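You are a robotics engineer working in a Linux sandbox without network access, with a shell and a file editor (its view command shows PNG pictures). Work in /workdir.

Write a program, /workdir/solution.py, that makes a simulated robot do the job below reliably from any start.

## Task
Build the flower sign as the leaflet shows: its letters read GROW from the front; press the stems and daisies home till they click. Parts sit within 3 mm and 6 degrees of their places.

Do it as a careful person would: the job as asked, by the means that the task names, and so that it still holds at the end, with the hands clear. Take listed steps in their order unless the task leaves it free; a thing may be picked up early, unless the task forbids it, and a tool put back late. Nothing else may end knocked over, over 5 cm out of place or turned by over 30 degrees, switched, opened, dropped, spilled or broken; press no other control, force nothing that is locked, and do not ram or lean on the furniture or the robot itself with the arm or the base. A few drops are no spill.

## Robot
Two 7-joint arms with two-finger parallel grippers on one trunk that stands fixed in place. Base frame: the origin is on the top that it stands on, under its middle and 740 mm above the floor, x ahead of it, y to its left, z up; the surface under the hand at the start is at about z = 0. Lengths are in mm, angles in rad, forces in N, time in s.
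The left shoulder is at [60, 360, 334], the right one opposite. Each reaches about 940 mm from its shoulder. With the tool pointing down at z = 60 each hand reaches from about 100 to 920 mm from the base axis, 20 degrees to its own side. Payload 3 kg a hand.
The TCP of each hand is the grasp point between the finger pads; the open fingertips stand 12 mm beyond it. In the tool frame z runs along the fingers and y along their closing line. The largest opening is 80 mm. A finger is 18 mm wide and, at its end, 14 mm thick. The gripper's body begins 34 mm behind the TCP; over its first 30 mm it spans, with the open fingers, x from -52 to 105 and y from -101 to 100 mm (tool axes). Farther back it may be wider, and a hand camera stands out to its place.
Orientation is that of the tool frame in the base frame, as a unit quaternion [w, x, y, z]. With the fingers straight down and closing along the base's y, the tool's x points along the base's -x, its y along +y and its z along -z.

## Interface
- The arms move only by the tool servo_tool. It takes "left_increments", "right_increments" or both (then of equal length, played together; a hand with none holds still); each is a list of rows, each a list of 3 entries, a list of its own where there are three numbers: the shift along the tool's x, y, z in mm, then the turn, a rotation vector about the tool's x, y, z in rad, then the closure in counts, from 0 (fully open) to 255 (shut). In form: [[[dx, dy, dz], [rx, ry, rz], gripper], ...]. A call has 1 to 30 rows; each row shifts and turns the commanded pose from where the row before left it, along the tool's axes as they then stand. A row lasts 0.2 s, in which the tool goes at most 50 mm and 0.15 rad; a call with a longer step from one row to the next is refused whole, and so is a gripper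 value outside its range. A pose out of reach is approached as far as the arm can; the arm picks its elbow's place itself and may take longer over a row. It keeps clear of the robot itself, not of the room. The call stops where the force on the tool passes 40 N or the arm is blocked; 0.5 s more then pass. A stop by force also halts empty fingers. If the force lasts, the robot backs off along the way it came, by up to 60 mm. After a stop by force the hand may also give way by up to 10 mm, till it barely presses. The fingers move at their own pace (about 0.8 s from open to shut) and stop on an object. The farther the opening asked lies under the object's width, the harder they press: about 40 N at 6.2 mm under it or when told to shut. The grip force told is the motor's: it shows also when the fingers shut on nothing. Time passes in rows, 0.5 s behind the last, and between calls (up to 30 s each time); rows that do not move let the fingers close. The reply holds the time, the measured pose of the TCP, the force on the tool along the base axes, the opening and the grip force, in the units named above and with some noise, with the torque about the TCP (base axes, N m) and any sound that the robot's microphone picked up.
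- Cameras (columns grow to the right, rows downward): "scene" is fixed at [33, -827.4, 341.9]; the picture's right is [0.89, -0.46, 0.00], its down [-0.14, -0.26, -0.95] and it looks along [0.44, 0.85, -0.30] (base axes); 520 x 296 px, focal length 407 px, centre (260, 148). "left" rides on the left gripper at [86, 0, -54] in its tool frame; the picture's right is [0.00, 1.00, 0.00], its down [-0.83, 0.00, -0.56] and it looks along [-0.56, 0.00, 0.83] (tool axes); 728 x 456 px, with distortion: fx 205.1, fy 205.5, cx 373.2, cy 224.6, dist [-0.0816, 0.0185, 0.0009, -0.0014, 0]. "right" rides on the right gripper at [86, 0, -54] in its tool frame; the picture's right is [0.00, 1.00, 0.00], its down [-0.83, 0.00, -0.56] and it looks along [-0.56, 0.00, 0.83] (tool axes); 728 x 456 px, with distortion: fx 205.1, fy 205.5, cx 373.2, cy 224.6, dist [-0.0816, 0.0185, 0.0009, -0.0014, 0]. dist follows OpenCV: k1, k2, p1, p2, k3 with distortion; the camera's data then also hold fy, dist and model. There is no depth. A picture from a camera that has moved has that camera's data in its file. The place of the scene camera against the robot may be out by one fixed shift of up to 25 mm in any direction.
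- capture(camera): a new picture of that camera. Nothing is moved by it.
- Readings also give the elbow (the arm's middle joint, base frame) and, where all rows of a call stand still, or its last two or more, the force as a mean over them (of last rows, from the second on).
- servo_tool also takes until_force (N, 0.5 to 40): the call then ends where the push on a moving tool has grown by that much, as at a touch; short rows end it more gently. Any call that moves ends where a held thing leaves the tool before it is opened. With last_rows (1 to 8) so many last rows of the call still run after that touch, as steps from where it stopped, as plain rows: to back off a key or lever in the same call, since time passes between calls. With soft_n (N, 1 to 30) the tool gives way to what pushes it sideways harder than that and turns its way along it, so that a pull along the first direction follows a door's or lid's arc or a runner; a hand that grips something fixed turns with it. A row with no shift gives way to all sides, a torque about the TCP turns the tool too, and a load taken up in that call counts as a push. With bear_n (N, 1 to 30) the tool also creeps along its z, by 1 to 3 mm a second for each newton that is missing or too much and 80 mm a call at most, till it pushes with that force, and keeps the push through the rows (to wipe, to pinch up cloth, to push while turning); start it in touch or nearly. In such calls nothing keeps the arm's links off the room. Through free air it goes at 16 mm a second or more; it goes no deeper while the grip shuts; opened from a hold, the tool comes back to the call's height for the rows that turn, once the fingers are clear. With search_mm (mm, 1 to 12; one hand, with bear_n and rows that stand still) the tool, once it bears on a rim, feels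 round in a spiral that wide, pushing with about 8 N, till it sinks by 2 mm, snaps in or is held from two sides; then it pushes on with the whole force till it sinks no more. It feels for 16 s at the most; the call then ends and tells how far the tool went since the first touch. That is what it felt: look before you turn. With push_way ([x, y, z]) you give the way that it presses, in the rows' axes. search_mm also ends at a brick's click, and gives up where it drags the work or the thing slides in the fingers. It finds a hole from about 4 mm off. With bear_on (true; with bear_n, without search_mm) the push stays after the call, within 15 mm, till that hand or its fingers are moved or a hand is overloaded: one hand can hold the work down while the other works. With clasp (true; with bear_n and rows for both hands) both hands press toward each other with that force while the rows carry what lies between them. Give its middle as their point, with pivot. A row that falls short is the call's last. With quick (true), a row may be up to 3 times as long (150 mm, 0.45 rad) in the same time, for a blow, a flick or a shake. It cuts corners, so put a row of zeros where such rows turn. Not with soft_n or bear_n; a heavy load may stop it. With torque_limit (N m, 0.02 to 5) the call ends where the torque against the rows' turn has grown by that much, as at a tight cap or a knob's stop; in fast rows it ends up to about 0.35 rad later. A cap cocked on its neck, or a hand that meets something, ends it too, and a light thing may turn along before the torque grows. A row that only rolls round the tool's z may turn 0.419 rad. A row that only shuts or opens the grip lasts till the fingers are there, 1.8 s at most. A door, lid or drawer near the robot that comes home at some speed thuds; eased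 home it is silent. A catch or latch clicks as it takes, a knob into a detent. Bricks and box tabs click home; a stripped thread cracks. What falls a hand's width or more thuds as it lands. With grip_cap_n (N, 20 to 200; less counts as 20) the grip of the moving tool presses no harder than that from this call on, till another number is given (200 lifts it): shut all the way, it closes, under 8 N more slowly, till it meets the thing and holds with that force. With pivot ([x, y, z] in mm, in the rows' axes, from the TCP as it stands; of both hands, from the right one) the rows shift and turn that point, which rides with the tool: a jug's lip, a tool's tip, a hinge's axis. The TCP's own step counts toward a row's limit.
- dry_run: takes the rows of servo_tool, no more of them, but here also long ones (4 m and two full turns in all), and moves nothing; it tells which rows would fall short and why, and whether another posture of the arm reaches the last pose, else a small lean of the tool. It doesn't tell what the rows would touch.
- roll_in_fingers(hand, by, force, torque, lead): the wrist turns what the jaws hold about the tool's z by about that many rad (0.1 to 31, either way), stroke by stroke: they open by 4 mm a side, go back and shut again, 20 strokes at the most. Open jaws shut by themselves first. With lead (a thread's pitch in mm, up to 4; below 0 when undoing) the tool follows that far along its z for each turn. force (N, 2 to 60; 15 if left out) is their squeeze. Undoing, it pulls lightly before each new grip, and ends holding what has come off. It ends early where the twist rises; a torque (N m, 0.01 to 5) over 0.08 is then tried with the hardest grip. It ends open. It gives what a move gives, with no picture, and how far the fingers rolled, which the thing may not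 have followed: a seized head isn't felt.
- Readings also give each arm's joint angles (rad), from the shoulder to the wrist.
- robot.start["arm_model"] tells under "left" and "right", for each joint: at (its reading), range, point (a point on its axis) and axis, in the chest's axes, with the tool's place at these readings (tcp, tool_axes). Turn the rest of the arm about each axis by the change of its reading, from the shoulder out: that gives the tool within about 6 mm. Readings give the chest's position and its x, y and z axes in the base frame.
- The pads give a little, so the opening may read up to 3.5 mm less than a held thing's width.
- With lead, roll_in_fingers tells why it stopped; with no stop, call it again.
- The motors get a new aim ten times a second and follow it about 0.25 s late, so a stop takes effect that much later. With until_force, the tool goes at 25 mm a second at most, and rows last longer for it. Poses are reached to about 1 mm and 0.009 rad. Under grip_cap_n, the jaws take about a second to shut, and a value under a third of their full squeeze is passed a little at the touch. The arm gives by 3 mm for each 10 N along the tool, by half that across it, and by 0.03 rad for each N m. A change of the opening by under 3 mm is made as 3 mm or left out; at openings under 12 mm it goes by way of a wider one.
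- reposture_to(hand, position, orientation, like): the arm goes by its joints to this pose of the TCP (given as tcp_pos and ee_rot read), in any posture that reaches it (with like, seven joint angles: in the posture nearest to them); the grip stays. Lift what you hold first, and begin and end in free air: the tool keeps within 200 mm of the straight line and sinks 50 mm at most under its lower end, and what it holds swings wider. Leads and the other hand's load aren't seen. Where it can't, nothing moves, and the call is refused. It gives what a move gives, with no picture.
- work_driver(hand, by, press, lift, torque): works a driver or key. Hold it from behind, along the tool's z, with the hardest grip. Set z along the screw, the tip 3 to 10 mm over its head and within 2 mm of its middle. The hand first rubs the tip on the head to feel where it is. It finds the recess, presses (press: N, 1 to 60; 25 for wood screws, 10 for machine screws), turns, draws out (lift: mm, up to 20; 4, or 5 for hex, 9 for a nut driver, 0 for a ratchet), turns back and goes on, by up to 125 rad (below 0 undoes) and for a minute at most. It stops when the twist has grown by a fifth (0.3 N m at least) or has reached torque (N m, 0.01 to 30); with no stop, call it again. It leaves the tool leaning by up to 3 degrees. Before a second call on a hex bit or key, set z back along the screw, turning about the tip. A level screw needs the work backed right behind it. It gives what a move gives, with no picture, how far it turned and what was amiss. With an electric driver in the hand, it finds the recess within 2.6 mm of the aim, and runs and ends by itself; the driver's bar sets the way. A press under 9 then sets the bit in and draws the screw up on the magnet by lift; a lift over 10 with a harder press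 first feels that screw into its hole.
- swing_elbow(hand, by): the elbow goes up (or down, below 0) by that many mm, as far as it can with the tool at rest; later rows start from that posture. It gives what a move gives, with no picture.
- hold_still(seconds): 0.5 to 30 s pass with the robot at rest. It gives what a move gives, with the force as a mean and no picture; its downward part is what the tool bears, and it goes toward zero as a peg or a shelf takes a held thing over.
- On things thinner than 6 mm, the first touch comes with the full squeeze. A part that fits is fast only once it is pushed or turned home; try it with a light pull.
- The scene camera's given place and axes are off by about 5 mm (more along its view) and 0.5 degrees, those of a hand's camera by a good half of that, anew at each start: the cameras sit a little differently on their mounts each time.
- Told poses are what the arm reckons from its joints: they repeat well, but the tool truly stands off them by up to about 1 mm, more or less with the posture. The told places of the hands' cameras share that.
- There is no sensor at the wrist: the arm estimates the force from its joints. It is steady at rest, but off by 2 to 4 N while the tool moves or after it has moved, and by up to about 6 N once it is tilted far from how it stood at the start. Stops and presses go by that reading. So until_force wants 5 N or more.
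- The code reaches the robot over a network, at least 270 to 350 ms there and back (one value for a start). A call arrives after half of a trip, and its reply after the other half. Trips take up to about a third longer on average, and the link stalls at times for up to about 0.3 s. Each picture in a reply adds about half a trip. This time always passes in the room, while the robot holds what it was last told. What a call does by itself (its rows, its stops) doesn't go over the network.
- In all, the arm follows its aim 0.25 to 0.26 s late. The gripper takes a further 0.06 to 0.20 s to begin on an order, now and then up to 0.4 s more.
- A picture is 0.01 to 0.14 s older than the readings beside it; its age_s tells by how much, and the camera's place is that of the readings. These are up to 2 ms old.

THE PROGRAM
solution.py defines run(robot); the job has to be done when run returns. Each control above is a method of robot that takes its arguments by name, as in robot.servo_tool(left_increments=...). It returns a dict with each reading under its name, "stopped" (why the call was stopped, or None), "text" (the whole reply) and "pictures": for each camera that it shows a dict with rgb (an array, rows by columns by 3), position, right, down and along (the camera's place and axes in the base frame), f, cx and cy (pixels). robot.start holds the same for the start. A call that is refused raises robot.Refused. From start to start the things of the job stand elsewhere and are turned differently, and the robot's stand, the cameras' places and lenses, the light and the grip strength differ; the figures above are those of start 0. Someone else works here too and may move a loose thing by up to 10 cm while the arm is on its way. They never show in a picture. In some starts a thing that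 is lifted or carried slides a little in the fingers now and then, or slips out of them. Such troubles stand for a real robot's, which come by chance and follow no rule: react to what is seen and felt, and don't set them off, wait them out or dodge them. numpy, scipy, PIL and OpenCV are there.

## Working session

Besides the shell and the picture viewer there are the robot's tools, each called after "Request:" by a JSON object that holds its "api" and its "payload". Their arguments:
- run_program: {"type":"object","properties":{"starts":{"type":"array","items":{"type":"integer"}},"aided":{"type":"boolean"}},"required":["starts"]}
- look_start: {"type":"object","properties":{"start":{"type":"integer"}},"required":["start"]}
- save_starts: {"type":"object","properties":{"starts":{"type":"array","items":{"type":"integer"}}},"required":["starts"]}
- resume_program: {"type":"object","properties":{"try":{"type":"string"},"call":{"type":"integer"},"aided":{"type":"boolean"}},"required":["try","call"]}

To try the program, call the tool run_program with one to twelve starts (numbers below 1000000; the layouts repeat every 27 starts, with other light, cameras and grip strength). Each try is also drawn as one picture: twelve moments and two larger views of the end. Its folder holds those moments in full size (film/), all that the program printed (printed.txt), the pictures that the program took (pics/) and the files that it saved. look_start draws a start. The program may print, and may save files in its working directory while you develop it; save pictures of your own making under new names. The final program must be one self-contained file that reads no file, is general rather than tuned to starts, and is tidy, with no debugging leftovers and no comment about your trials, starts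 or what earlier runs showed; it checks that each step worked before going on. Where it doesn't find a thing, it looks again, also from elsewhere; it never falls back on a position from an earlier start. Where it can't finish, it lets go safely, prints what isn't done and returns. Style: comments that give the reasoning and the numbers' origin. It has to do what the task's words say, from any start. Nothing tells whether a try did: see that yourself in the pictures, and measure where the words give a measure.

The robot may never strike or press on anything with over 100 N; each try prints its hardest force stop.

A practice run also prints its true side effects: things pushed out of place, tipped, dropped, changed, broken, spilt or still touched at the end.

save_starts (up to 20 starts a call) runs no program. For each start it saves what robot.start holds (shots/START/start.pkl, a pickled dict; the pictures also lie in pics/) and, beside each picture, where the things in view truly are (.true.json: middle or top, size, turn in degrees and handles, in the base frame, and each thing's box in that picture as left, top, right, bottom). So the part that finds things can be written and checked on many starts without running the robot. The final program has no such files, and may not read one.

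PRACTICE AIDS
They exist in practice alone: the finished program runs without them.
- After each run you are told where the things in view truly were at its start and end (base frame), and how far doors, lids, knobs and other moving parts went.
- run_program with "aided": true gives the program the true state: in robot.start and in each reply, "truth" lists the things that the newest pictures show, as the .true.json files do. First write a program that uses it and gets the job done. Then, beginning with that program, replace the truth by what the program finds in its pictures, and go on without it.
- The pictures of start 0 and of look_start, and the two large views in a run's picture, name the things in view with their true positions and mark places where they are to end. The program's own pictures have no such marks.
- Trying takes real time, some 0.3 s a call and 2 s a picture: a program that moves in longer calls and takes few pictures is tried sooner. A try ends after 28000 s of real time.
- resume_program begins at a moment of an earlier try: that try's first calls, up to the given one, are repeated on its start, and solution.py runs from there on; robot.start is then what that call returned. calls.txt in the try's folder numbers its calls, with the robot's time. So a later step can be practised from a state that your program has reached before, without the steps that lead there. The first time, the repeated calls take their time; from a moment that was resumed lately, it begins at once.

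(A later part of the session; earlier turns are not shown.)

```bash
cd /workdir; cat src/50_reach.py src/60_arm.py src/65_view.py
```

```text
# --------------------------------------------------------------------------------------------
# Choosing postures and the ways between them.
# --------------------------------------------------------------------------------------------

JOINT_MARGIN = 0.05  # rad kept from a joint's end
# A station: the tool's pose at the work, and the free pose and posture from which it goes there.
Station = namedtuple("Station", "cost choice work hover posture")


def posture_cost(side, postures):
    """Low for joints well inside their ranges and an elbow that is up."""
    cramped = np.maximum(0, 1 - joint_room(postures) / 0.45) ** 2
    elbow = link_frames(side, postures)[:, 4, 2, 3]
    # With the wrist bent past straight the joints run fast, and getting there takes long.
    bent_back = np.clip((0.25 - postures[:, 5]) / 0.25, 0, 1)
    return cramped.sum(axis=1) + np.maximum(0, 600 - elbow) / 400 + 0.4 * bent_back


def best_station(room, works, hovers, costs, hand, load, now):
    """The best of several straight ways from a hover pose to a work pose, or None.

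    The hand's gaps to the things are the caller's business. Postures are tried in the order of
    their cost, a few at a time, as checking one takes far longer than finding it.
    """
    if not len(works):
        return None
    postures, choice = postures_for(room.side, works)
    cost = costs[choice] + posture_cost(room.side, postures) + 0.04 * norm(postures - now)
    order = np.argsort(cost)
    order = order[joint_room(postures[order]).min(axis=1) > JOINT_MARGIN]
    best = None
    for batch in np.split(order, [n for n in (12, 48, 150, 400, 800, 1600) if n < len(order)]):
        if not len(batch) or best is not None and cost[batch[0]] > best.cost - 0.1:
            break
        slack = room.arm_slack(postures[batch], hand)
        batch, slack = batch[slack > 0], slack[slack > 0]
        way, cramp = postures[batch], 0 * slack
        for part in (0.5, 1.0):
            if not len(batch):
                break
            way, arrived = follow(room.side, way, (1 - part) * works[choice[batch]] + part * hovers[choice[batch]])
            slack = np.minimum(slack, room.arm_slack(way, np.concatenate([hand, load])))
            cramp = np.maximum(cramp, posture_cost(room.side, way) - posture_cost(room.side, postures[batch]))
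            keep = arrived & (slack > 0) & (joint_room(way).min(axis=1) > JOINT_MARGIN)
            batch, way, slack, cramp = batch[keep], way[keep], slack[keep], cramp[keep]
        if len(batch):
            total = cost[batch] + cramp + np.maximum(0, 1 - slack / 20)
            i = np.argmin(total)
            if best is None or total[i] < best.cost:
                k = choice[batch[i]]
                best = Station(total[i], k, works[k], hovers[k], way[i])
    return best


SWEEP = np.array([750, 750, 550, 550, 280, 330, 130.0])  # about how many mm the hand goes for a radian of each joint


def joint_line(a, b):
    return np.linspace(a, b, int(norm((b - a) * SWEEP) / 16) + 2)


def joint_way(room, start, goal, hand, height):
    """Postures, joined by straight lines in the joints, that lead clear of everything; or None.

    The shortest way through a cloud of postures is checked leg by leg, and blocked legs are
    struck out until a way is left. Ends that are a little tight themselves are put up with.
    Between its ends the hand keeps over the height, as things may have been moved.
    """
    ends = np.array([start, goal])
    slack = room.travel_slack(ends, hand)
    if slack[1] < -8:
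        return None
    floor = min(0.0, slack.min() - 1)
    tools = link_frames(room.side, ends)[:, 8]

    def underside(poses):
        solids = poses[:, None] @ hand
        return np.min(solids[..., 2, 3] - np.abs(solids[..., 2, :3]).sum(axis=-1), axis=1)

    def is_clear(postures):
        poses = link_frames(room.side, postures)[:, 8]
        ramps = underside(tools) + norm(poses[:, None, :2, 3] - tools[:, :2, 3]) - 25
        # Away from its ends the hand gives things a wider berth: they are known less well there.
        extra = np.minimum(0.15 * norm((postures[:, None] - ends) * SWEEP).min(axis=1), 20)
        return (room.travel_slack(postures, hand, extra) > floor) & (underside(poses) > np.minimum(ramps.min(axis=1), height))

    nodes = np.concatenate([ends] + [follow(room.side, ends, shift(z=up) @ tools)[0] for up in (70, 160)])
    random, checked = np.random.default_rng(0), {}
    for spread in (0.0, 0.35, 0.6, 1.0):
        if spread:
            cloud = start + random.random((80, 1)) * (goal - start) + spread * random.normal(size=(80, 7))
            nodes = np.concatenate([nodes, np.clip(cloud, LOWEST + 0.1, HIGHEST - 0.1)])
        usable = is_clear(nodes) & (joint_room(nodes).min(axis=1) > 0)
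        usable[:2] = True
        lengths = (norm((nodes[:, None] - nodes) * SWEEP) + 150) * np.outer(usable, usable)  # 0: no leg
        for _ in range(60):
            for leg, clear in checked.items():
                lengths[leg] *= clear
            came_from = dijkstra(lengths, indices=1, return_predecessors=True)[1]
            if came_from[0] < 0:
                break
            way = [0]
            while way[-1] != 1:
                way.append(came_from[way[-1]])
            for i, j in zip(way, way[1:]):
                if (i, j) not in checked:
                    line = joint_line(nodes[i], nodes[j])
                    checked[i, j] = checked[j, i] = is_clear(line[::5]).all() and is_clear(line).all()
                if not checked[i, j]:
                    break
            else:
                return nodes[way]
    return None


def short_legs(side, a, b):
    """Splits a leg till the tool stays well within what reposture_to allows (200 mm aside, 50 down)."""
    track = link_frames(side, np.linspace(a, b, 15))[:, 8][:, :3, 3]
    aside = norm(track - np.linspace(track[0], track[-1], 15)).max()
    if aside < 150 and track[:, 2].min() > min(track[0, 2], track[-1, 2]) - 35:
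        return [b]
    return short_legs(side, a, (a + b) / 2) + short_legs(side, (a + b) / 2, b)


# --------------------------------------------------------------------------------------------
# One arm: its readings and its moves.
# --------------------------------------------------------------------------------------------

class Arm:
    def __init__(self, robot, side):
        self.robot, self.side = robot, side
        self.closure = 0
        self.part = None  # what the fingers hold
        self.hold = None  # its pose in the tool frame
        self.way_out = None  # while it is down at work: the opening and the height with which it came
        self.read(robot.start)
        picture = robot.start["pictures"][side]
        axes = np.column_stack([picture["right"], picture["down"], picture["along"]])
        self.mount = inv(self.pose) @ shift(*picture["position"]) @ turn(Rotation.from_matrix(axes).as_rotvec())
        self.camera_error = np.eye(4)  # from where the camera is told to sit to where it sits
        self.cast = np.array([0.08, -0.06])  # the chroma of grey in its pictures

    def read(self, reply):
        w, x, y, z = reply[self.side + "_ee_rot"]
        self.pose = shift(*reply[self.side + "_tcp_pos"]) @ turn(Rotation.from_quat([x, y, z, w]).as_rotvec())
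        self.posture = np.array(reply[self.side + "_joint angles"], float)
        self.opening = reply[self.side + "_grip_width"]
        if self.part is not None and (self.opening < 3 or "left the tool" in str(reply["stopped"])):
            part = self.give_up_part()
            part.lose()
            raise Trouble(f"the {part.name} slipped out of the fingers")
        return reply

    def give_up_part(self):
        part, self.part = self.part, None
        part.pose = self.pose @ self.hold
        return part

    def boxes(self):
        load = [] if self.part is None else [self.hold @ self.part.solids]
        return np.concatenate([hand_boxes(self.opening)] + load)

    def rows(self, poses, step=40.0):
        """Rows for straight moves through the poses, from where the tool is measured to be."""
        rows, here = [], self.pose
        for pose in poses:
            distance, angle = apart(here, pose)
            count = int(max(distance / step, angle / 0.12)) + 1
            for part in 1 / np.arange(count, 0, -1):
                there = between(here, pose, part)
                change = inv(here) @ there
                rows.append([change[:3, 3].tolist(), turn_vector(change).tolist(), self.closure])
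                here = there
        return rows

    def still(self, count):
        return [[[0.0] * 3, [0.0] * 3, self.closure]] * count

    def play(self, rows, **options):
        for first in range(0, len(rows), 30):
            reply = self.read(self.robot.servo_tool(**{self.side + "_increments": rows[first:first + 30]}, **options))
            if reply["stopped"]:
                break
        return reply

    def move(self, *poses, step=40.0, **options):
        return self.play(self.rows(poses, step), **options)

    def glide(self, pose, force=15):
        """A straight move near things that should touch nothing."""
        if self.move(pose, step=20, until_force=force)["stopped"]:
            raise Trouble(f"the {self.side} hand touched something at {self.pose[:3, 3].round()}")

    def can_move(self, *poses):
        rows = self.rows(poses, 15.0)
        reply = self.robot.dry_run(**{self.side + "_increments": rows if len(rows) <= 30 else self.rows(poses)})
        return not any("fall short" in key for key in reply)

    def grip(self, opening):
        closure = int(round(255 * (1 - min(opening, 80) / 80)))
        if closure != self.closure:
            self.closure = closure
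            self.play(self.still(1))

    def back_out(self):
        """Rises straight to where it came from, slowly at first; empty fingers open before that."""
        if self.way_out is not None:
            opening, height = self.way_out
            if self.part is None:
                self.grip(opening)
            rise = height - self.pose[2, 3]
            self.move(*[shift(z=up) @ self.pose for up in (4, 12, 24) if up < rise], shift(z=rise) @ self.pose, step=25)
            self.way_out = None

    def reposture(self, posture, halvings=3):
        """Goes straight in the joints. A leg that the robot refuses is halved, and at last servoed."""
        pose = tool_pose(self.side, posture)
        x, y, z, w = Rotation.from_matrix(pose[:3, :3]).as_quat()
        try:
            reply = self.read(self.robot.reposture_to(hand=self.side, position=pose[:3, 3].tolist(),
                                                      orientation=[w, x, y, z], like=posture.tolist()))
        except self.robot.Refused as refusal:
            if halvings:
                self.reposture((self.posture + posture) / 2, halvings - 1)
                return self.reposture(posture, halvings - 1)
            if not self.can_move(pose):
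                raise Trouble(f"the {self.side} arm's move was refused: {refusal}")
            reply = self.move(pose, step=20)
        if reply["stopped"]:
            raise Trouble(f"the {self.side} arm was stopped on its way: {reply['stopped']}")


# --------------------------------------------------------------------------------------------
# Pictures.
# --------------------------------------------------------------------------------------------

def box_ranges(eye, rays, solids):
    """How far each unit ray goes till it meets one of the boxes."""
    to_box = np.moveaxis(inv(solids)[:, :3], 1, 0)
    start, way = (to_box @ [*eye, 1])[..., None], to_box[..., :3] @ rays.T + 1e-12
    middle, half = -start / way, 1 / np.abs(way)
    enter, leave = functools.reduce(np.maximum, middle - half), functools.reduce(np.minimum, middle + half)
    return np.where((enter < leave) & (enter > 0), enter, np.inf).min(axis=0, initial=np.inf)


def ball_ranges(eye, rays, balls):
    along = rays @ (balls[:, :3] - eye).T
    chord = balls[:, 3] ** 2 - norm(balls[:, :3] - eye) ** 2 + along ** 2
    return np.where((chord > 0) & (along > 0), along - np.sqrt(np.abs(chord)), np.inf).min(axis=1)


def sample(image, pixels):
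    flat = pixels.reshape(-1, pixels.shape[-2] or 1, 2).astype(np.float32)
    values = cv2.remap(image, flat, None, cv2.INTER_LINEAR, borderMode=cv2.BORDER_REPLICATE) if flat.size else np.zeros(0)
    return values.reshape(pixels.shape[:-1] + image.shape[2:])


def distort(flat, distortion):
    k1, k2, p1, p2, k3 = distortion
    r = dot(flat, flat)[..., None]
    return flat * (1 + r * (k1 + r * (k2 + r * k3)) + 2 * flat @ [[p2], [p1]]) + r * [p2, p1]


@functools.lru_cache
def ray_table(size, focal, centre, distortion):
    """The ray through each pixel, in the camera's axes."""
    flat = aim = (np.stack(np.meshgrid(*map(np.arange, size)), axis=-1) - centre) / focal
    for _ in range(12):
        flat = flat + 0.7 * (aim - distort(flat, distortion))
    return np.pad(flat, ((0, 0), (0, 0), (0, 1)), constant_values=1).astype(np.float32)


def chroma(rgb):
    logs = np.log(rgb + 8)  # the 8 keeps the grain of dark places from counting
    return logs[..., ::2] - logs[..., 1:2]


class View:
    """A picture from a hand's camera, with the robot as it then stood."""

    def __init__(self, picture, arm, arms):
        self.arm, self.tool, self.opening = arm, arm.pose, arm.opening
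        self.rgb = picture["rgb"].astype(np.float32)
        self.focal = np.array([picture["f"], picture["fy"]])
        self.centre = np.array([picture["cx"], picture["cy"]])
        self.distortion = picture["dist"]
        self.size = np.array(self.rgb.shape[1::-1])
        self.ray_table = ray_table(*map(tuple, (self.size, self.focal, self.centre, self.distortion)))
        self.balls = np.concatenate([limb_balls(a.side, link_frames(a.side, a.posture))[0, LINK <= (5 if a is arm else 7)]
                                     for a in arms]) + [0, 0, 0, 10]
        self.solids = np.concatenate([FIXED[1:], FEET, arm.pose @ hand_boxes(arm.opening)[[0, 5, 6, 7, 8]]]
                                     + [a.pose @ hand_boxes(a.opening) for a in arms if a is not arm])
        self.balance()

    def balance(self):
        """Takes the exposure from the table top, and the camera's colour cast from it and the wood.

        Glare moves those two colours opposite ways, so it cancels in their mean.
        """
        pixels = np.stack(np.meshgrid(np.arange(4, self.size[0], 5), np.arange(4, 300, 5)), axis=-1).reshape(-1, 2)
        rays, eye = self.rays(pixels), self.pose[:3, 3]
        spots = eye - rays * eye[2] / np.minimum(rays[:, 2:], -1e-3)
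        rgb = self.rgb[pixels[:, 1], pixels[:, 0]]
        casts = chroma(rgb) - np.array([COLOURS["table"], COLOURS["wood"]])[:, None]
        table, wood = (norm(spots - [280, 0, 0]) < 600) & (norm(casts - self.arm.cast) < 0.17)
        self.brightness = np.median(rgb[table if table.sum() > 200 else ...].max(axis=1))
        if table.sum() > 800 and wood.sum() > 80:
            self.arm.cast = (np.median(casts[0, table], axis=0) + np.median(casts[1, wood], axis=0)) / 2
        self.cast = self.arm.cast.astype(np.float32)

    def chances(self, rgb):
        """For each pixel value the chance of each of the COLOURS."""
        tint = chroma(rgb) - self.cast
        along, across = tint @ HUES.T - DEPTHS, tint @ (HUES[:, ::-1] * np.float32([1, -1])).T
        off = (along / SPREAD_ALONG) ** 2 + (across / SPREAD_ACROSS) ** 2
        near = 1 / (1 + off / 8)
        odds = np.square(np.square(near)) * near / (SPREAD_ALONG * SPREAD_ACROSS)
        light = functools.reduce(np.maximum, np.moveaxis(rgb, -1, 0)) / self.brightness
        odds[..., COLOUR_NUMBER["dark"]] /= 1 + (light / 0.75) ** 8
        chances = odds / (odds @ np.ones((len(COLOURS), 1), np.float32) + 0.5)
        chances[..., COLOUR_NUMBER["white"]] *= 1 - 1 / (1 + (light / 0.8) ** 6)
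        for name, likes in BLURS_INTO.items():
            chances[..., COLOUR_NUMBER[name]] += sum(share * chances[..., COLOUR_NUMBER[like]] for like, share in likes.items())
        return chances

    def colour_maps(self):
        return np.moveaxis(200 * self.chances(cv2.GaussianBlur(self.rgb, (0, 0), 0.6)), 2, 0).astype(np.uint8)

    @property
    def pose(self):
        """The camera is taken to ride on the told tool, so that errors of that pose cancel in moves."""
        return self.tool @ self.arm.mount @ self.arm.camera_error

    def pixels(self, points):
        """Where points show; those behind the camera fall far outside the picture."""
        local = (points - self.pose[:3, 3]) @ self.pose[:3, :3]
        return distort(np.clip(local[..., :2] / np.maximum(local[..., 2:], 1e-3), -5, 5), self.distortion) * self.focal + self.centre

    def rays(self, pixels):
        return unit(sample(self.ray_table, pixels)) @ self.pose[:3, :3].T

    def frames(self, pixels, border=4):
        inside = np.abs(pixels - (self.size - 1) / 2) < self.size / 2 - border
        return inside[..., 0] & inside[..., 1]

    def free_range(self, rays, solids):
        eye = self.pose[:3, 3]
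        return np.minimum(box_ranges(eye, rays, np.concatenate([self.solids, *solids])), ball_ranges(eye, rays, self.balls))

    def coarse_sight(self):
        """The rays through every third pixel, and how far the robot lets them go."""
        pixels = np.stack(np.meshgrid(*[np.arange(1, size, 3) for size in self.size]), axis=-1)
        rays = self.rays(pixels)
        return rays, np.array([self.free_range(row, []) for row in rays])

    def range_map(self, solids):
        rays, ranges = self.coarse_sight
        for solid in solids:
            ranges = np.minimum(ranges, box_ranges(self.pose[:3, 3], rays.reshape(-1, 3), solid).reshape(ranges.shape))
        return cv2.resize(np.minimum(ranges, 1e4).astype(np.float32), tuple(self.size), interpolation=cv2.INTER_NEAREST)


# Points on the lines that a shape should show: where they are on it, the direction across the
# line in the picture, and the colours' numbers behind and ahead in that direction (-1: background).
Lines = namedtuple("Lines", "view points across behind ahead")


def lines_of(shape, pose, view, solids, most=240):
    """The shape's outline and colour borders, as far as the robot and the solids leave them in view."""
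    eye = apply(inv(pose), view.pose[:3, 3])
    facing = dot(shape.normals, eye - shape.triangles[:, 0]) > 0
    a, b = shape.line_faces.T
    shown = (facing[a] != facing[b]) | (facing[a] & shape.differ(a, b))
    points = shape.line_points[shown]
    pixels = view.pixels(apply(pose, points))
    steps = view.pixels(apply(pose, points + shape.line_steps[shown])) - pixels
    run = np.cumsum(np.append(0, np.minimum(norm(steps), 10) * view.frames(pixels)))[1:]
    total = run.max(initial=0)
    chosen = np.unique(np.searchsorted(run, np.arange(0.5, total, max(1.5, total / most))))
    points, pixels, across = points[chosen], pixels[chosen], unit(steps[chosen]) @ [[0, -1], [1, 0]]
    ranges = norm(points - eye)
    sides = np.array([-across, across])
    faces, far = shape.first_hits(eye, view.rays(pixels + 0.6 * sides).reshape(-1, 3) @ pose[:3, :3])
    free = view.free_range(view.rays(pixels + 1.5 * sides).reshape(-1, 3), solids)
    faces, far, free = (values.reshape(2, -1) for values in (faces, far, free))
    good = np.all((far > 0.9 * ranges) & (free > 0.985 * ranges - 1), axis=0) & np.any(far < 1.1 * ranges, axis=0)
    good &= shape.differ(*faces) | (np.minimum(*faces) < 0)
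    return Lines(view, points[good], across[good], *np.append(shape.colours, -1)[faces[:, good]])
```

```bash
cd /workdir; cat src/70_fit.py src/72_search.py src/75_sight.py
```

```text
# --------------------------------------------------------------------------------------------
# Fitting shapes to pictures. A twist is a small shift and turn (six numbers) in some frame.
# --------------------------------------------------------------------------------------------

STEP = 0.5  # px between samples across a line
# How far a told tool pose is off from one posture to the next: "up to about 1 mm".
POSTURE_ERROR = np.array([0.6, 0.6, 0.6, 0.0015, 0.0015, 0.0015])
# How far a camera is off its mount: "a good half" of 5 mm and 0.5 degrees, and more along its view.
MOUNT_ERROR = np.array([3.0, 3.0, 5.0, 0.008, 0.008, 0.008])


def twisted(twist):
    return shift(*twist[:3]) @ turn(twist[3:])


def twist_of(pose):
    return np.append(pose[:3, 3], turn_vector(pose))


def find_edges(lines, pose, reach):
    """For each point of the lines: how many px across it the picture shows its edge, and how plainly.

    An edge is a steep change that has the right colours on its two sides.
    """
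    view, across = lines.view, lines.across[:, None]
    offsets = np.arange(-reach - 4, reach + 4.01, STEP)
    track = view.pixels(apply(pose, lines.points))[:, None] + offsets[:, None] * across
    along = across @ [[0, 1], [-1, 0]]
    rgb = sum(sample(view.rgb, track + aside * along) for aside in (-1, 0, 1)) / 3
    light = rgb @ np.full(3, 1 / 3, np.float32)
    slope = norm(np.roll(rgb, -1, axis=1) - np.roll(rgb, 1, axis=1)) / (light.mean(axis=1, keepdims=True) + 20)
    chances = view.chances(rgb)
    behind, ahead = (chances[np.arange(len(rgb)), :, colour] for colour in (lines.behind, lines.ahead))
    behind, ahead = (np.where(colour[:, None] < 0, 1 - 0.7 * other, own)
                     for colour, own, other in ((lines.behind, behind, ahead), (lines.ahead, ahead, behind)))
    behind, ahead = ((np.roll(chance, 3 * way, axis=1) + np.roll(chance, 6 * way, axis=1)) / 2
                     for chance, way in ((behind, 1), (ahead, -1)))
    # A hole is told by being darker than what is round it.
    darkening = np.clip(8 * np.log((np.roll(light, 2, axis=1) + 8) / (np.roll(light, -2, axis=1) + 8)), -1, 1)
    behind = np.where(lines.behind[:, None] == COLOUR_NUMBER["dark"], np.maximum(-darkening, 0), behind)
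    ahead = np.where(lines.ahead[:, None] == COLOUR_NUMBER["dark"], np.maximum(darkening, 0), ahead)
    peaks = (slope >= np.roll(slope, 1, axis=1)) & (slope >= np.roll(slope, -1, axis=1)) & (np.abs(offsets) <= reach)
    plain = peaks * slope / (slope + 0.1) * (0.1 + 0.9 * behind) * (0.1 + 0.9 * ahead)
    best = np.argmax(plain / (1 + (offsets / reach) ** 2), axis=1)
    near = np.clip(best[:, None] + np.arange(-2, 3), 0, len(offsets) - 1)
    weights = np.take_along_axis(slope, near, axis=1) ** 2 + 1e-9
    weights -= 0.9 * weights.min(axis=1, keepdims=True)
    return dot(weights, offsets[near]) / weights.sum(axis=1), plain[np.arange(len(rgb)), best]


def edge_rates(lines, pose, frame):
    """By how many px each point moves across its line for a twist of the shape in that frame."""
    points = apply(pose, lines.points)
    pixels = lines.view.pixels(points + 0.1 * np.vstack([np.zeros(3), frame[:3, :3].T])[:, None])
    pull = dot(pixels[1:] - pixels[0], lines.across).T / 0.1
    return np.hstack([pull, np.cross(apply(inv(frame), points), pull)])


def solve_twists(equations, spreads, offsets, scale):
    """The twists that best meet the edges, are small against their spreads and undo the offsets.

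    Each equation stands for one picture: rates for the twists, rates for the error of the arm's
    posture (None if that doesn't enter), the edges' offsets and their weights. Edges that
    disagree by much more than the scale lose their say. Returns the twists and their spreads.
    """
    count = len(spreads)
    spreads = np.concatenate([spreads] + [POSTURE_ERROR] * len(equations))
    rates = []
    for i, (shared, own, _, _) in enumerate(equations):
        rates.append(np.pad(shared, ((0, 0), (0, len(spreads) - count))))
        if own is not None:
            rates[-1][:, count + 6 * i:count + 6 * i + 6] = own
    rates = np.concatenate(rates) * spreads
    misses, weights = (np.concatenate([equation[k] for equation in equations]) for k in (2, 3))
    prior = -np.pad(offsets, (0, len(spreads) - count)) / spreads
    twists = np.zeros(len(spreads))
    for width in (3 * scale, 1.5 * scale, scale, scale):
        # Neighbouring points err alike, so each counts as if it were good to about 1 px only.
        weighted = rates.T * weights / (1 + ((misses - rates @ twists) / width) ** 2) ** 2 / max(1, scale ** 2)
        spread = np.linalg.inv(weighted @ rates + np.eye(len(spreads)))
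        twists = spread @ (weighted @ misses + prior)
    return (twists * spreads)[:count], (np.sqrt(np.diag(spread)) * spreads)[:count]


# A fit: the pose, the share of the lines that the pictures confirm, how many px of line that is
# out of, and how uncertain the pose is.
Fit = namedtuple("Fit", "pose match length spread")


def fit(shape, pose, views, solids, spreads, reaches=(6, 3, 2), frame=None, held=False):
    """Moves a shape till its lines lie on the pictures' edges; spreads say how far it may go.

    The spreads count in the frame, which is level at the shape's origin if none is given.
    """
    frame = on_table(*pose[:2, 3], 0, pose[2, 3]) if frame is None else frame
    start, spread, match, length = pose, np.array(spreads, float), 0.0, 0.0
    for reach in reaches:
        seen = [lines for lines in (lines_of(shape, pose, view, solids) for view in views) if len(lines.points) > 3]
        views = [lines.view for lines in seen]
        if not seen:
            return Fit(pose, 0.0, 0.0, spread)
        edges = [find_edges(lines, pose, reach) for lines in seen]
        rates = [edge_rates(lines, pose, frame) for lines in seen]
        twist, spread = solve_twists([(rate, None if held else edge_rates(lines, pose, lines.view.tool), *edge)
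                                      for lines, rate, edge in zip(seen, rates, edges)],
                                     spreads, twist_of(inv(frame) @ pose @ inv(start) @ frame), 0.3 + reach / 6)
        pose = frame @ twisted(twist) @ inv(frame) @ pose
        agreement = np.concatenate([plain / (1 + ((miss - rate @ twist) / 1.2) ** 4) for rate, (miss, plain) in zip(rates, edges)])
        match, length = agreement.mean(), len(agreement)
    return Fit(pose, match, length, spread)


def pad_lines(view):
    """The borders of the dark finger pads that the camera sees, in the tool frame."""
    x, y, back, tip = 9.4, view.opening / 2 + 9.3, -5.7, 8.6  # measured on calibrated pictures
    corners = np.array([(x, y - 7, tip), (x, y, tip), (x, y, back), (-x, y, back), (-x, y - 7, back)])
    points = np.linspace(corners[:-1], corners[1:], 12)[2:-2].reshape(-1, 3)
    steps = np.tile(unit(np.diff(corners, axis=0)), (8, 1))
    points, steps = np.vstack([points, points * [1, -1, 1]]), np.vstack([steps, steps * [-1, 1, -1]])
    along = unit(view.pixels(apply(view.tool, points + steps)) - view.pixels(apply(view.tool, points)))
    return Lines(view, points, along @ [[0, -1], [1, 0]], np.full(len(points), COLOUR_NUMBER["dark"]), np.full(len(points), -1))


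def calibrate(arms, views, kit, things, reaches):
    """Finds where the cameras truly sit, and with that anew where the things stand on the table.

    The pads are near and tell mostly a camera's shift; the things are far and tell its turn.
    """
    spreads = np.concatenate([MOUNT_ERROR] * len(arms) + [[20, 20, 1e-3, 1e-6, 1e-6, 0.2]] * len(things))
    for reach in reaches:
        equations = []
        frames = [shift(*thing.pose[:3, 3]) for thing in things]
        for view in views:
            targets = [(lines_of(thing.shape, thing.pose, view, kit.solids(but=[thing])), thing.pose) for thing in things]
            parts = []
            for k, (lines, pose) in enumerate(targets + [(pad_lines(view), view.tool)] * (view.opening > 70)):
                if len(lines.points) > 3:
                    rates = np.zeros((len(lines.points), len(arms) + len(things), 6))
                    rates[:, arms.index(view.arm)] = -edge_rates(lines, pose, view.pose)
                    if k < len(things):
                        rates[:, len(arms) + k] = edge_rates(lines, pose, frames[k])
                    parts.append((rates.reshape(len(rates), -1), edge_rates(lines, pose, view.tool) * (k < len(things)),
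                                  *find_edges(lines, pose, reach)))
            if parts:
                equations.append([np.concatenate(column) for column in zip(*parts)])
        offsets = np.concatenate([twist_of(arm.camera_error) for arm in arms] + [np.zeros(6 * len(things))])
        twists, spread = (values.reshape(-1, 6) for values in solve_twists(equations, spreads, offsets, 0.3 + reach / 6))
        for arm, twist in zip(arms, twists):
            arm.camera_error = arm.camera_error @ twisted(twist)
        for thing, frame, twist in zip(things, frames, twists[len(arms):]):
            thing.pose = frame @ twisted(twist) @ inv(frame) @ thing.pose
    return spread[:len(arms)]


class ColourSearch:
    """Looks for the poses at which a shape's main colour shows in the pictures."""

    def __init__(self, shape, views, solids, is_possible):
        self.shape, self.views, self.is_possible, self.random = shape, views, is_possible, np.random.default_rng(0)
        colours = shape.colours[shape.probe_faces]
        colour = np.bincount(colours).argmax()
        self.probes, self.normals = shape.probes[colours == colour], shape.normals[shape.probe_faces[colours == colour]]
        self.ranges = [view.range_map(solids) for view in views]
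        self.evidence = []
        for view in views:
            # A wide stretch of the colour, such as the floor or the table top, counts for nothing.
            shown = view.colour_maps[colour].astype(np.float32) / 200
            width = int(3.5 * shape.radius * view.focal[0] / max(view.pose[2, 3], 100))
            self.evidence.append(shown - 0.25 - 0.75 * cv2.blur(shown, (width, width)))

    def seeds(self, rests, count):
        """Poses, each one of the rests turned and shifted on the table, with a probe on a likely pixel."""
        found = []
        for view, evidence, ranges in zip(self.views, self.evidence, self.ranges):
            likely = np.argwhere(evidence > 0.1)
            rows, columns = likely[self.random.integers(len(likely), size=count if len(likely) else 0)].T
            poses = spins(360)[self.random.integers(360, size=len(rows))] @ self.random.choice(rests, len(rows))
            probes = (poses[:, :3, :3] @ self.random.choice(self.probes, len(rows))[..., None])[..., 0] + poses[:, :3, 3]
            rays, eye = view.rays(np.column_stack([columns, rows])), view.pose[:3, 3]
            far = (probes[:, 2] - eye[2]) / np.minimum(rays[:, 2], -1e-3)
            poses[:, :2, 3] += (eye + far[:, None] * rays - probes)[:, :2]
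            found.append(poses[(far > 0) & (far < ranges[rows, columns])])
        found = np.concatenate(found)
        return found[self.is_possible(found)]

    def scores(self, poses):
        points = self.probes @ poses[:, :3, :3].transpose(0, 2, 1) + poses[:, None, :3, 3]
        normals = self.normals @ poses[:, :3, :3].transpose(0, 2, 1)
        total = np.zeros(len(poses))
        for view, evidence, ranges in zip(self.views, self.evidence, self.ranges):
            to_eye, pixels = view.pose[:3, 3] - points, view.pixels(points)
            far = norm(to_eye)
            weights = np.maximum(0, dot(normals, to_eye)) / far ** 2
            total += np.sum(weights * sample(evidence, pixels) * view.frames(pixels) * (far < sample(ranges, pixels) + 3), axis=1)
        return total * self.is_possible(poses)

    def distinct(self, poses, scores, count):
        """The best poses that put the shape at clearly different places."""
        order = np.argsort(-scores)[:400]
        order = order[scores[order] > 0]
        marks = self.probes[::7] @ poses[order, :3, :3].transpose(0, 2, 1) + poses[order, None, :3, 3]
        middles, sizes = marks.mean(axis=1), marks.std(axis=1)
        open_ones, chosen = np.ones(len(order), bool), []
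        while open_ones.any() and len(chosen) < count:
            i = np.argmax(open_ones)
            chosen.append(order[i])
            open_ones &= norm(middles - middles[i]) + 2 * norm(sizes - sizes[i]) > 0.2 * self.shape.radius + 2
        return poses[chosen]

    def jostled(self, poses, freedom, step):
        """The poses, each shifted and turned about the shape's middle by about so many of its radii."""
        poses = np.array(poses)
        twists = self.random.normal(size=(len(poses), 6)) * freedom * step
        turned = Rotation.from_rotvec(1.5 * twists[:, 3:]).as_matrix() @ poses[:, :3, :3]
        poses[:, :3, 3] += self.shape.radius * twists[:, :3] + (poses[:, :3, :3] - turned) @ self.shape.middle
        poses[:, :3, :3] = turned
        return poses

    def climb(self, poses, freedom, count):
        """The best few poses near the given ones, by random steps that get shorter."""
        for keep, step in ((4 * count, 0.2), (4 * count, 0.12), (2 * count, 0.08), (2 * count, 0.05), (count, 0.03), (count, 0.02)):
            poses = self.distinct(poses, self.scores(poses), keep) if len(poses) else poses
            if not len(poses):
                break
            trials = np.concatenate([poses[None], [self.jostled(poses, freedom, step) for _ in range(24)]])
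            best = self.scores(trials.reshape(-1, 4, 4)).reshape(len(trials), -1).argmax(axis=0)
            poses = trials[best, np.arange(len(poses))]
        return poses


# --------------------------------------------------------------------------------------------
# Knowing where the things are.
# --------------------------------------------------------------------------------------------

# A true pose has a match of 0.3 to 0.7, as not every edge has contrast; a wrong one under 0.2.
FOUND, CLEARLY_FOUND = 0.23, 0.38
FLAT, FREE = np.array([1.0, 1, 0, 0, 0, 1]), np.ones(6)
RESTING = np.array([8, 8, 0.3, 0.015, 0.015, 0.2])  # a part leans a little in its holder
STANDING = np.array([25, 25, 0.01, 1e-4, 1e-4, 0.5])
ANYHOW = np.array([8, 8, 8, 0.3, 0.3, 0.3])
# Between flat pads a part can only slide along them and pitch about the closing line (tool axes).
HELD = np.array([0.8, 0.15, 0.8, 0.005, 0.02, 0.005])
SLID = np.array([5, 0.3, 5, 0.02, 0.3, 0.02])
# How a thing that stands still may seem to have moved, from the errors of the told tool pose.
SEEMING = np.array([1.5, 1.5, 0.5, 0.002, 0.002, 0.005])
NEAR_REACHES = (14, 7, 4, 2)
NOTHING = Fit(None, 0.0, 0, None)


def best_of(fits):
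    return max(fits, key=lambda found: found.match, default=NOTHING)


class Sight:
    def __init__(self, kit, arms):
        self.kit, self.arms = kit, arms

    def solids(self, *but):
        for arm in self.arms:
            if arm.part is not None:
                arm.part.pose = arm.pose @ arm.hold
        for part in self.kit.parts:
            if part.fitted and self.kit.plinth.pose is not None:
                part.pose = self.kit.plinth.pose @ part.seat
        return self.kit.solids(but=but)

    def fit(self, thing, pose, views, spreads, reaches=None):
        """A fit whose match is marked down where few lines back it, or where it is free to tilt."""
        reaches = reaches or ((8, 4, 2) if isinstance(thing, Part) else (20, 12, 7, 4, 2))
        found = fit(thing.shape, pose, views, self.solids(thing), spreads, reaches)
        return found._replace(match=found.match * min(1, found.length / 60) * (0.88 if spreads is ANYHOW else 1))

    def find(self, thing, views, near=None, radius=np.inf):
        """The best fit that the pictures offer for the thing. Its own pose is not used."""
        # A stem would readily fit the edges of the other one, so that is given a wide berth.
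        others = [part.pose @ column(20, part.length) for part in self.kit.stems if thing in self.kit.stems
                  and part is not thing and part.pose is not None]
        solids = np.concatenate([FEET, FIXED, *self.solids(thing), *others])

        def is_possible(poses):
            middles = poses[:, :3] @ [*thing.shape.middle, 1]
            free = ball_gaps(np.pad(middles, ((0, 0), (0, 1))), solids).min(axis=0) > 2
            within = (middles[:, 0] > -130) & (middles[:, 0] < 720) & (np.abs(middles[:, 1]) < 1000)
            return free & within & (near is None or norm((middles - near)[:, :2]) < radius)

        def best_from(poses, spreads):
            fits = [self.fit(thing, pose @ twin, views, spreads) for pose in poses for twin in thing.twins]
            return best_of(found for found in fits if is_possible(found.pose[None])[0])

        search = ColourSearch(thing.shape, views, self.solids(thing), is_possible)
        stages = [(thing.rests, FLAT, STANDING)]
        if isinstance(thing, Part):
            stages = [(thing.rests[:1], FLAT, RESTING), (thing.rests[1:], FLAT, RESTING), (thing.rests, FREE, ANYHOW)]
        results = []
        for rests, freedom, spreads in stages:
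            best = best_from(search.climb(search.seeds(np.array(rests), 900), freedom, 5), spreads)
            # Colour places a thing only roughly, and the fit may then have caught the wrong edges.
            for step in (0.2, 0.15, 0.1):
                if 0.5 * FOUND < best.match < 1.15 * CLEARLY_FOUND:
                    best = best_of([best, best_from(search.jostled([best.pose] * (6 // len(thing.twins)), freedom, step), spreads)])
            results.append(best)
            if best.match > CLEARLY_FOUND:
                break
        return best_of(results)

    def calibrate(self, views):
        """Finds the plinth, and from it and the pads where the cameras sit. Returns whether it did."""
        plinth = self.kit.plinth
        plinth.pose = self.find(plinth, views).pose
        if plinth.pose is not None:
            calibrate(self.arms, views, self.kit, [plinth], (16, 10, 6, 3, 2, 2))
            found = best_of(self.fit(plinth, plinth.pose @ twin, views, STANDING, (3, 2)) for twin in plinth.twins)
            plinth.pose = found.pose if found.match > CLEARLY_FOUND else None
        return plinth.pose is not None

    def find_lost(self, views):
        """Looks for all that has no pose, the plainest things first."""
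        kit = self.kit
        # The holders look alike, and the W is nearly as blue as the table: they need a hint.
        hints = {kit.letter_holder: (kit.letters, 75), kit.flower_holder: (kit.stems, 75), kit.letters[3]: (kit.letters, 150)}
        for thing in [kit.leaflet, kit.plinth, *kit.letters[:3], *kit.stems, *hints, *kit.pots, *kit.daisies]:
            near, radius = None, np.inf
            if thing in hints:
                loose = [part.middle() for part in hints[thing][0] if part.pose is not None and not part.fitted]
                near, radius = thing.last_place, 250
                if near is None and loose:
                    near, radius = np.mean(loose, axis=0), hints[thing][1]
            if thing.pose is None and (near is not None or thing not in hints):
                found = self.find(thing, views, near, radius)
                if found.match > FOUND:
                    thing.pose, thing.inspected = found.pose, False

    def refit(self, thing, views):
        """The fit from where the thing is thought to be."""
        spreads = RESTING if isinstance(thing, Part) else STANDING * [0.15, 0.15, 1, 1, 1, 0.05]
        twins = thing.twins if thing in self.kit.daisies else [np.eye(4)]
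        return best_of(self.fit(thing, thing.pose @ twin, views, spreads, NEAR_REACHES) for twin in twins)

    def confirm(self, thing, view):
        """Measures anew where a thing is, or has it lost. Returns how far off it was."""
        found = self.refit(thing, [view])
        if found.match < FOUND:
            thing.lose()
            raise Trouble(f"the {thing.name} does not show at its place")
        before, thing.pose = thing.middle(), found.pose
        return norm(thing.middle() - before)

    def lose_moved(self, views):
        """Has those things lost that should show in the pictures, and don't do so at their place."""
        held = [arm.part for arm in self.arms]
        for thing in self.kit.things:
            if thing.pose is not None and thing not in held and not getattr(thing, "fitted", False):
                found = self.refit(thing, views)
                moved_by = norm(apply(found.pose, thing.shape.middle) - thing.middle())
                if found.length > 60 and (found.match < 0.8 * FOUND or moved_by > 4 + 0.06 * thing.shape.radius):
                    thing.lose()

    def from_here(self, thing, views):
        """A thing's pose in pictures from one station, taking on the error of the tool's pose there."""
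        return fit(thing.shape, thing.pose, views, self.solids(thing), SEEMING, (4, 3, 2), held=True).pose

    def measure_hold(self, arm, view):
        """Measures how the part sits in the fingers. Returns whether it showed there at all."""
        part = arm.part

        def fit_from(spreads, slide=0.0, pitch=0.0):
            start = view.tool @ shift(z=slide) @ turn(pitch * Y) @ arm.hold
            return best_of(fit(part.shape, start @ twin, [view], self.solids(part), spreads, NEAR_REACHES, view.tool, held=True)
                           for twin in (part.twins if part.kind == "daisy" else [np.eye(4)]))

        kept, slid = fit_from(HELD), fit_from(SLID)
        if max(kept.match, slid.match) < CLEARLY_FOUND:
            slid = best_of([slid] + [fit_from(SLID, slide, pitch) for slide in (0, 8) for pitch in (-0.6, -0.35, -0.15, 0.15, 0.35, 0.6)])
        found = slid if slid.match > 1.1 * kept.match else kept
        if found.match > FOUND:
            arm.hold = inv(view.tool) @ found.pose
        return found.match > FOUND

    def shows_seated(self, part, views):
        """Whether a part shows at its seat, and no better there the other way round."""
        seat = self.kit.plinth.pose @ part.seat
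        matches = [self.fit(part, seat @ twin, views, [1, 1, 0.7, 0.015, 0.015, 0.03], (5, 3, 2)).match for twin in part.twins]
        return max(matches) > FOUND and (part.kind != "letter" or matches[0] > 0.85 * max(matches))
```

```bash
cd /workdir; cat src/78_plan.py src/80_job.py
```

```text
# --------------------------------------------------------------------------------------------
# Planning: which arm takes a part with which grasp, and where it looks from.
# --------------------------------------------------------------------------------------------

NO_LOAD = boxes()
TOWERS = np.concatenate([FOOT[side] @ column(75, 400) for side in SIDES])  # the arms' upright parts
# A place for a part, in the frame of a base (None: the table), and how deep the part goes in there.
Spot = namedtuple("Spot", "base pose entry")
# A way to take or leave a part, and the spot that it is taken to. Costs under EASY are everyday work.
Option = namedtuple("Option", "cost side grasp station spot", defaults=[None])
EASY = 3.3


def pose_of(spot):
    return spot.pose if spot.base is None else spot.base.pose @ spot.pose


def opening_for(grasp):
    return min(80.0, grasp.width + 2 * (11 if grasp.width < 40 else 6))


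def grasp_of(arm):
    return Grasp(inv(arm.hold), arm.opening + 1, 0.0)


def raised(side, point):
    """An arm out of the way: nearly upright, its shoulder's narrow side toward the point."""
    way = inv(FOOT[side])[:2, 3] + point[:2]
    return np.array([np.arctan2(way[1], way[0]) * SIGN[side][0], -0.25, 0, 0.7, 0, 1.6, 0])


def nearest(poses, pose):
    return min(poses, key=lambda other: apart(other, pose)[1])


class Planner:
    def __init__(self, kit, arms, sight):
        self.kit, self.arms, self.sight = kit, arms, sight
        self.shunned = []  # (side, pose) where work went wrong; other poses are then preferred
        self.bare_table = np.zeros((0, 3))  # points where the pictures showed nothing but the top

    def room(self, side, but=(), clear_of=None):
        """The room of one arm, with the other as it stands or raised clear of a point."""
        other = self.arms[OTHER[side]]
        held = [arm.part for arm in self.arms.values()]
        posture = other.posture if clear_of is None else raised(other.side, clear_of)
        return Room(side, self.sight.solids(*but, *held), posture, other.boxes())

    def shunning(self, side, poses):
        costs = np.zeros(len(poses))
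        for pose in (pose for its_side, pose in self.shunned if its_side == side):
            costs += 1.5 * (norm(poses[:, :3, 3] - pose[:3, 3]) < 15) * (norm(turn_vector(inv(pose) @ poses)) < 0.3)
        return costs

    def viewpoint(self, thing, point, distance, dislike):
        """The best arm and station for a picture of a point; dislike rates the directions of view."""
        best = None
        solids = np.concatenate([FIXED, TOWERS, *self.sight.solids(thing, *[arm.part for arm in self.arms.values()])])
        for side, arm in self.arms.items():
            tools = np.concatenate([spins(24) @ turn(np.radians(lean) * Y) @ DOWN for lean in (-15, 0, 15, 34)])
            cameras = tools @ arm.mount
            ways = cameras[:, :3, 2]
            tools[:, :3, 3] = point - distance * ways - cameras[:, :3, 3]
            room = self.room(side, clear_of=point)
            costs = dislike(ways) + self.shunning(side, tools) + 3.0 * (arm.part is not None)
            costs += 4.0 * (box_ranges(point, -ways, solids) < distance)
            free = room.hand_gap(tools, arm.boxes()) > TRAVEL_GAP + 10
            station = best_station(room, tools[free], tools[free], costs[free], arm.boxes(), NO_LOAD, arm.posture)
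            if station:
                cost = station.cost + 0.002 * norm(arm.pose[:3, 3] - point)
                best = Option(cost, side, None, station) if best is None or cost < best.cost else best
        return best

    def station(self, side, part, pose, grasp):
        """The best way for one arm to take or leave the part at a pose with this grasp, or None."""
        works = part.levelled(pose) @ part.spins @ grasp.pose
        works = works[works[:, 2, 2] < 0.1]
        if not len(works) or norm(pose[:2, 3] - FOOT[side][:2, 3]) > 1000:
            return None
        room = self.room(side, but=[part], clear_of=pose[:3, 3])
        hand, load = hand_boxes(opening_for(grasp)), inv(grasp.pose) @ part.solids
        gap = room.hand_gap(works, hand)
        works, gap = works[gap > WORK_GAP], gap[gap > WORK_GAP]
        lift = np.zeros(len(works))
        for up in range(25, 260, 20):
            waiting = np.nonzero((lift == 0) & (gap > WORK_GAP))[0]
            if len(waiting):
                higher = shift(z=up) @ works[waiting]
                gap[waiting] = np.minimum(gap[waiting], room.hand_gap(higher, hand))
                free = room.hand_gap(higher, np.concatenate([hand, load])) > TRAVEL_GAP + 2
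                free &= box_gaps(higher[:, None] @ hand, pose @ part.solids) > TRAVEL_GAP + 2
                lift[waiting[free]] = up * (up > 40)
        works, gap, lift = (values[(lift > 0) & (gap > WORK_GAP)] for values in (works, gap, lift))
        hovers = works.copy()
        hovers[:, 2, 3] += lift
        lean = np.arccos(np.clip(-works[:, 2, 2], -1, 1))
        costs = 0.5 * np.maximum(0, 1 - gap / 8) + 0.8 * lean + self.shunning(side, works)
        return best_station(room, works, hovers, costs, hand, load, self.arms[side].posture)

    def options(self, part, pose):
        """All arms and grasps that work at the pose, the best first."""
        found = [(side, grasp, self.station(side, part, pose, grasp)) for side in SIDES for grasp in part.grasps]
        return sorted((Option(station.cost + grasp.cost, side, grasp, station) for side, grasp, station in found if station),
                      key=lambda option: option.cost)

    def seat(self, part):
        return Spot(self.kit.plinth, part.seat, part.entry)

    def best_to(self, spot, part, options, limit=np.inf):
        """The best of the options whose grasp also works at the spot, with the cost of both; or None."""
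        best = None
        for option in options:
            if option.cost + option.grasp.cost + 0.2 < limit:
                station = self.station(option.side, part, pose_of(spot), option.grasp)
                if station and option.cost + option.grasp.cost + station.cost < limit:
                    limit = option.cost + option.grasp.cost + station.cost
                    best = option._replace(cost=limit, spot=spot)
        return best

    def spots(self, part, sides):
        """Free places where the part can be set down, those first that are handy for these arms."""
        kit = self.kit
        if part.kind == "letter":
            slots = [(kit.letter_holder, shift(x, y, HOLDER_TOP)) for x in (-47, 0, 47) for y in (-35, 35)]
            slots += [(kit.plinth, other.seat) for other in kit.letters if {part.name, other.name} == {"G", "O"}]  # same tenon
            spots = [Spot(base, pose @ twin, TENON) for base, pose in slots for twin in part.twins]
        elif part.kind == "stem":
            spots = [Spot(kit.flower_holder, shift(x, 40, HOLDER_PLATE), 20.0) for x in (-40, 40)]
        else:
            spots = [Spot(None, shift(*point), 0.0) for point in self.bare_table]
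        rated = []
        for spot in spots:
            if spot.base is None or spot.base.pose is not None:
                pose = pose_of(spot)
                gap = box_gaps((pose @ part.solids)[None], np.concatenate([FEET, FIXED[1:], *self.sight.solids(part, spot.base)]))[0]
                if gap > (30 if spot.base is None else 8):
                    rated.append((sum(abs(norm(pose[:2, 3] - FOOT[side][:2, 3]) - 480) ** 2 for side in sides) - 500 * gap, spot))
        return [spot for _, spot in sorted(rated, key=lambda pair: pair[0])]

    def relay(self, part, takes, limit=np.inf):
        """The best of the takes to a spot from which a new grasp gets the part to its seat; or None."""
        leaves, best = self.options(part, pose_of(self.seat(part))), None
        for spot in self.spots(part, (takes[0].side, leaves[0].side))[:40 // len(part.twins)] if takes and leaves else []:
            second = self.best_to(spot, part, leaves[:10], limit - 1)
            first = second and self.best_to(spot, part, takes[:10], limit - 1)
            if first:
                limit = max(first.cost, second.cost) + 1  # one more for the trouble
                best = first._replace(cost=limit)
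                if limit < EASY + 1:
                    break
        return best

    def take(self, part):
        """The best way to take a part toward its seat, or None."""
        takes = self.options(part, part.pose)
        direct = self.best_to(self.seat(part), part, takes)
        if direct and direct.cost < EASY + 1:
            return direct
        return self.relay(part, takes, direct.cost if direct else np.inf) or direct

    def order(self, parts):
        """The parts in an order in which none shuts out a later one, and the hardest is about easiest."""
        places = [part.pose for part in parts]

        @functools.cache
        def cost(part, place, later):
            for other in parts:
                other.fitted = other is not part and other not in dict(later)
            for other, its_place in later + ((part, place),):
                other.pose = places[its_place]
            take = self.take(part)
            return take.cost if take else np.inf

        def search(pending, limit):
            for i, (part, place) in enumerate(pending):
                later = pending[:i] + pending[i + 1:]
                rest = search(later, limit) if cost(part, place, later) < limit else None
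                if rest is not None:
                    return [(part, place)] + rest
            return None if pending else []

        def crowding(pair):  # a seat near an arm's foot leaves the hand few choices, so it is tried first
            return min(norm(pose_of(self.seat(pair[0]))[:2, 3] - FOOT[side][:2, 3]) for side in SIDES)

        # The pots are alike, so either may go on either stem.
        shares = itertools.permutations(range(len(parts))) if parts[0].kind == "pot" else [range(len(parts))]
        starts = [tuple(sorted(zip(parts, share), key=crowding)) for share in shares]
        found = next(filter(None, (search(start, limit) for limit in (EASY, 4.3, 5.5, 7, 20) for start in starts)), None)
        for part, place in found or starts[0]:
            part.fitted, part.pose = False, places[place]
        if not found:
            raise Trouble("no way was found to bring the " + " and the ".join(part.name for part in parts) + " into place")
        return [part for part, _ in found]

    def new_spot(self, arm, toward_seat):
        """Where the held part can go as it is held: its seat, a spot for a new grasp, or any spot."""
        part = arm.part
        held = [Option(0.0, arm.side, grasp_of(arm), None)]
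        found = toward_seat and (self.best_to(self.seat(part), part, held) or self.relay(part, held))
        found = found or next(filter(None, (self.best_to(spot, part, held) for spot in self.spots(part, [arm.side]))), None)
        if not found:
            raise Trouble(f"there is no place where the {part.name} can be set down")
        return found.spot


# --------------------------------------------------------------------------------------------
# The job.
# --------------------------------------------------------------------------------------------

NO_LOAD = boxes()


def opening_for(grasp):
    return grasp.width + 2 * (11 if grasp.width < 40 else 6)


def raised(side, point):
    """An arm out of the way: nearly upright, its shoulder's narrow side toward the point."""
    way = inv(FOOT[side])[:2, 3] + point[:2]
    return np.array([np.arctan2(way[1], way[0]) * SIGN[side][0], -0.25, 0, 0.7, 0, 1.6, 0])


class Builder:
    def __init__(self, robot):
        self.robot = robot
        self.kit = Kit()
        self.arms = {side: Arm(robot, side) for side in SIDES}

    # ---- getting about ----

    def room(self, side, but=(), clear_of=None):
        """The room of one arm, with the other as it stands or raised clear of a point."""
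        other = self.arms[OTHER[side]]
        held = [arm.part for arm in self.arms.values()]
        posture = other.posture if clear_of is None else raised(other.side, clear_of)
        return Room(side, self.kit.solids(but=[*but, *held]), posture, other.boxes())

    def travel(self, arm, posture):
        way = joint_way(self.room(arm.side), arm.posture, posture, arm.boxes())
        if way is None:
            raise Trouble(f"no clear way for the {arm.side} arm")
        for a, b in zip(way, way[1:]):
            for stop in short_legs(arm.side, a, b):
                arm.reposture(stop)

    def go_to(self, arm, station):
        """Raises the other arm if it is at all in the way, and goes to the station's hover pose."""
        other = self.arms[OTHER[arm.side]]
        clear = raised(other.side, station.work[:3, 3])
        down, _ = follow(arm.side, [station.posture], station.work[None])
        slack = self.room(arm.side).arm_slack(np.array([station.posture, down[0]]), arm.boxes())
        best = self.room(arm.side, clear_of=station.work[:3, 3]).arm_slack(np.array([station.posture, down[0]]), arm.boxes())
        if np.abs(other.posture - clear)[1:].max() > 0.3 or np.any(slack < best - 1):
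            self.travel(other, clear)
        self.travel(arm, station.posture)

    # ---- planning ----

    def station(self, side, part, pose, grasp):
        """The best way for one arm to take or leave the part at a pose with this grasp, or None."""
        room = self.room(side, but=[part], clear_of=pose[:3, 3])
        hand, load = hand_boxes(opening_for(grasp)), inv(grasp.pose) @ part.solids
        works = pose @ part.spins @ grasp.pose
        gap = np.min([room.hand_gap(shift(z=up) @ works, hand) for up in (0, 20, 45)], axis=0)
        works, gap = works[gap > WORK_GAP], gap[gap > WORK_GAP]
        lift = np.full(len(works), np.nan)
        for up in np.arange(45, 200, 25) + part.entry - 10:
            waiting = np.nonzero(np.isnan(lift))[0]
            if len(waiting):
                raised_works = shift(z=up) @ works[waiting]
                free = room.hand_gap(raised_works, np.concatenate([hand, load])) > TRAVEL_GAP + 2
                free &= box_gaps(raised_works[:, None] @ hand, pose @ part.solids) > TRAVEL_GAP + 2
                lift[waiting[free]] = up
        works, gap, lift = (values[~np.isnan(lift)] for values in (works, gap, lift))
        hovers = works.copy()
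        hovers[:, 2, 3] += lift
        lean = np.arccos(np.clip(-works[:, 2, 2], -1, 1))
        costs = grasp.cost + 0.5 * np.maximum(0, 1 - gap / 8) + 0.8 * lean
        return best_station(room, works, hovers, costs, hand, load, self.arms[side].posture)

    def seat(self, part):
        return self.kit.plinth.pose @ part.seat

    def direct_plan(self, part, start, goal):
        """The arm, grasp and first station that best carry the part from one pose to another."""
        best, least = None, np.inf
        for side, grasp in itertools.product(SIDES, part.grasps):
            take = self.station(side, part, start, grasp)
            leave = take and take.cost < least and self.station(side, part, goal, grasp)
            if leave and take.cost + leave.cost < least:
                best, least = (self.arms[side], grasp, take), take.cost + leave.cost
        return best

    # ---- handling ----

    def pick(self, part, arm, grasp, station):
        arm.grip(opening_for(grasp))
        self.go_to(arm, station)
        before = part.pose
        self.look_at(arm, part)
        work = part.pose @ inv(before) @ station.work
        if not arm.can_move(work, station.hover):
            raise Trouble("out of reach")
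        arm.move(shift(z=25) @ work)
        reply = arm.move(work, step=10, until_force=10)
        if reply["stopped"]:
            arm.move(station.hover)
            raise Trouble("touch on the way down")
        arm.grip(0)
        part.pose = work @ inv(grasp.pose)
        arm.part, arm.hold = part, inv(arm.pose) @ part.pose
        arm.hold[1, 3] = inv(grasp.pose)[1, 3]
        up = shift(z=station.hover[2, 3] - arm.pose[2, 3]) @ arm.pose
        arm.move(between(arm.pose, up, 0.15), between(arm.pose, up, 0.3), up, step=25)
        self.look_in_hand(arm)

    def place(self, arm):
        part = arm.part
        grasp = Grasp(inv(arm.hold), arm.opening + 1, 0.0)
        station = self.station(arm.side, part, self.seat(part), grasp)
        if station is None:
            raise Trouble("no station")
        spin = inv(self.seat(part)) @ station.work @ arm.hold
        self.go_to(arm, station)
        self.look_in_hand(arm)
        work = self.seat(part) @ spin @ inv(arm.hold)
        if not arm.can_move(work, station.hover):
            raise Trouble("out of reach")
        over = shift(z=part.entry + 4) @ work
        arm.move(over, step=25)
        arm.move(over)
        log('over err', (inv(over) @ arm.pose)[:3, 3], 'work z', work[2, 3])
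        reply = arm.move(shift(z=-part.entry - 8) @ arm.pose, step=4, until_force=8)
        left = arm.pose[2, 3] - work[2, 3]
        log('LEFT', part.name, left, 'of', part.entry)
        way = (-arm.pose[2, :3]).tolist()
        if left > max(part.entry - 12, 3):
            arm.play(arm.still(2), bear_n=12, search_mm=5, push_way=way)
            log('LEFT after search', arm.pose[2, 3] - work[2, 3])
        if part.kind in ('stem', 'daisy'):
            arm.play(arm.still(5), bear_n=25, push_way=way)
            log('LEFT after press', arm.pose[2, 3] - work[2, 3])
        arm.grip(opening_for(grasp))
        part.pose, arm.part = self.seat(part), None
        arm.move(shift(z=station.hover[2, 3] - arm.pose[2, 3]) @ arm.pose, step=25)
        self.look_at(arm, part)
```

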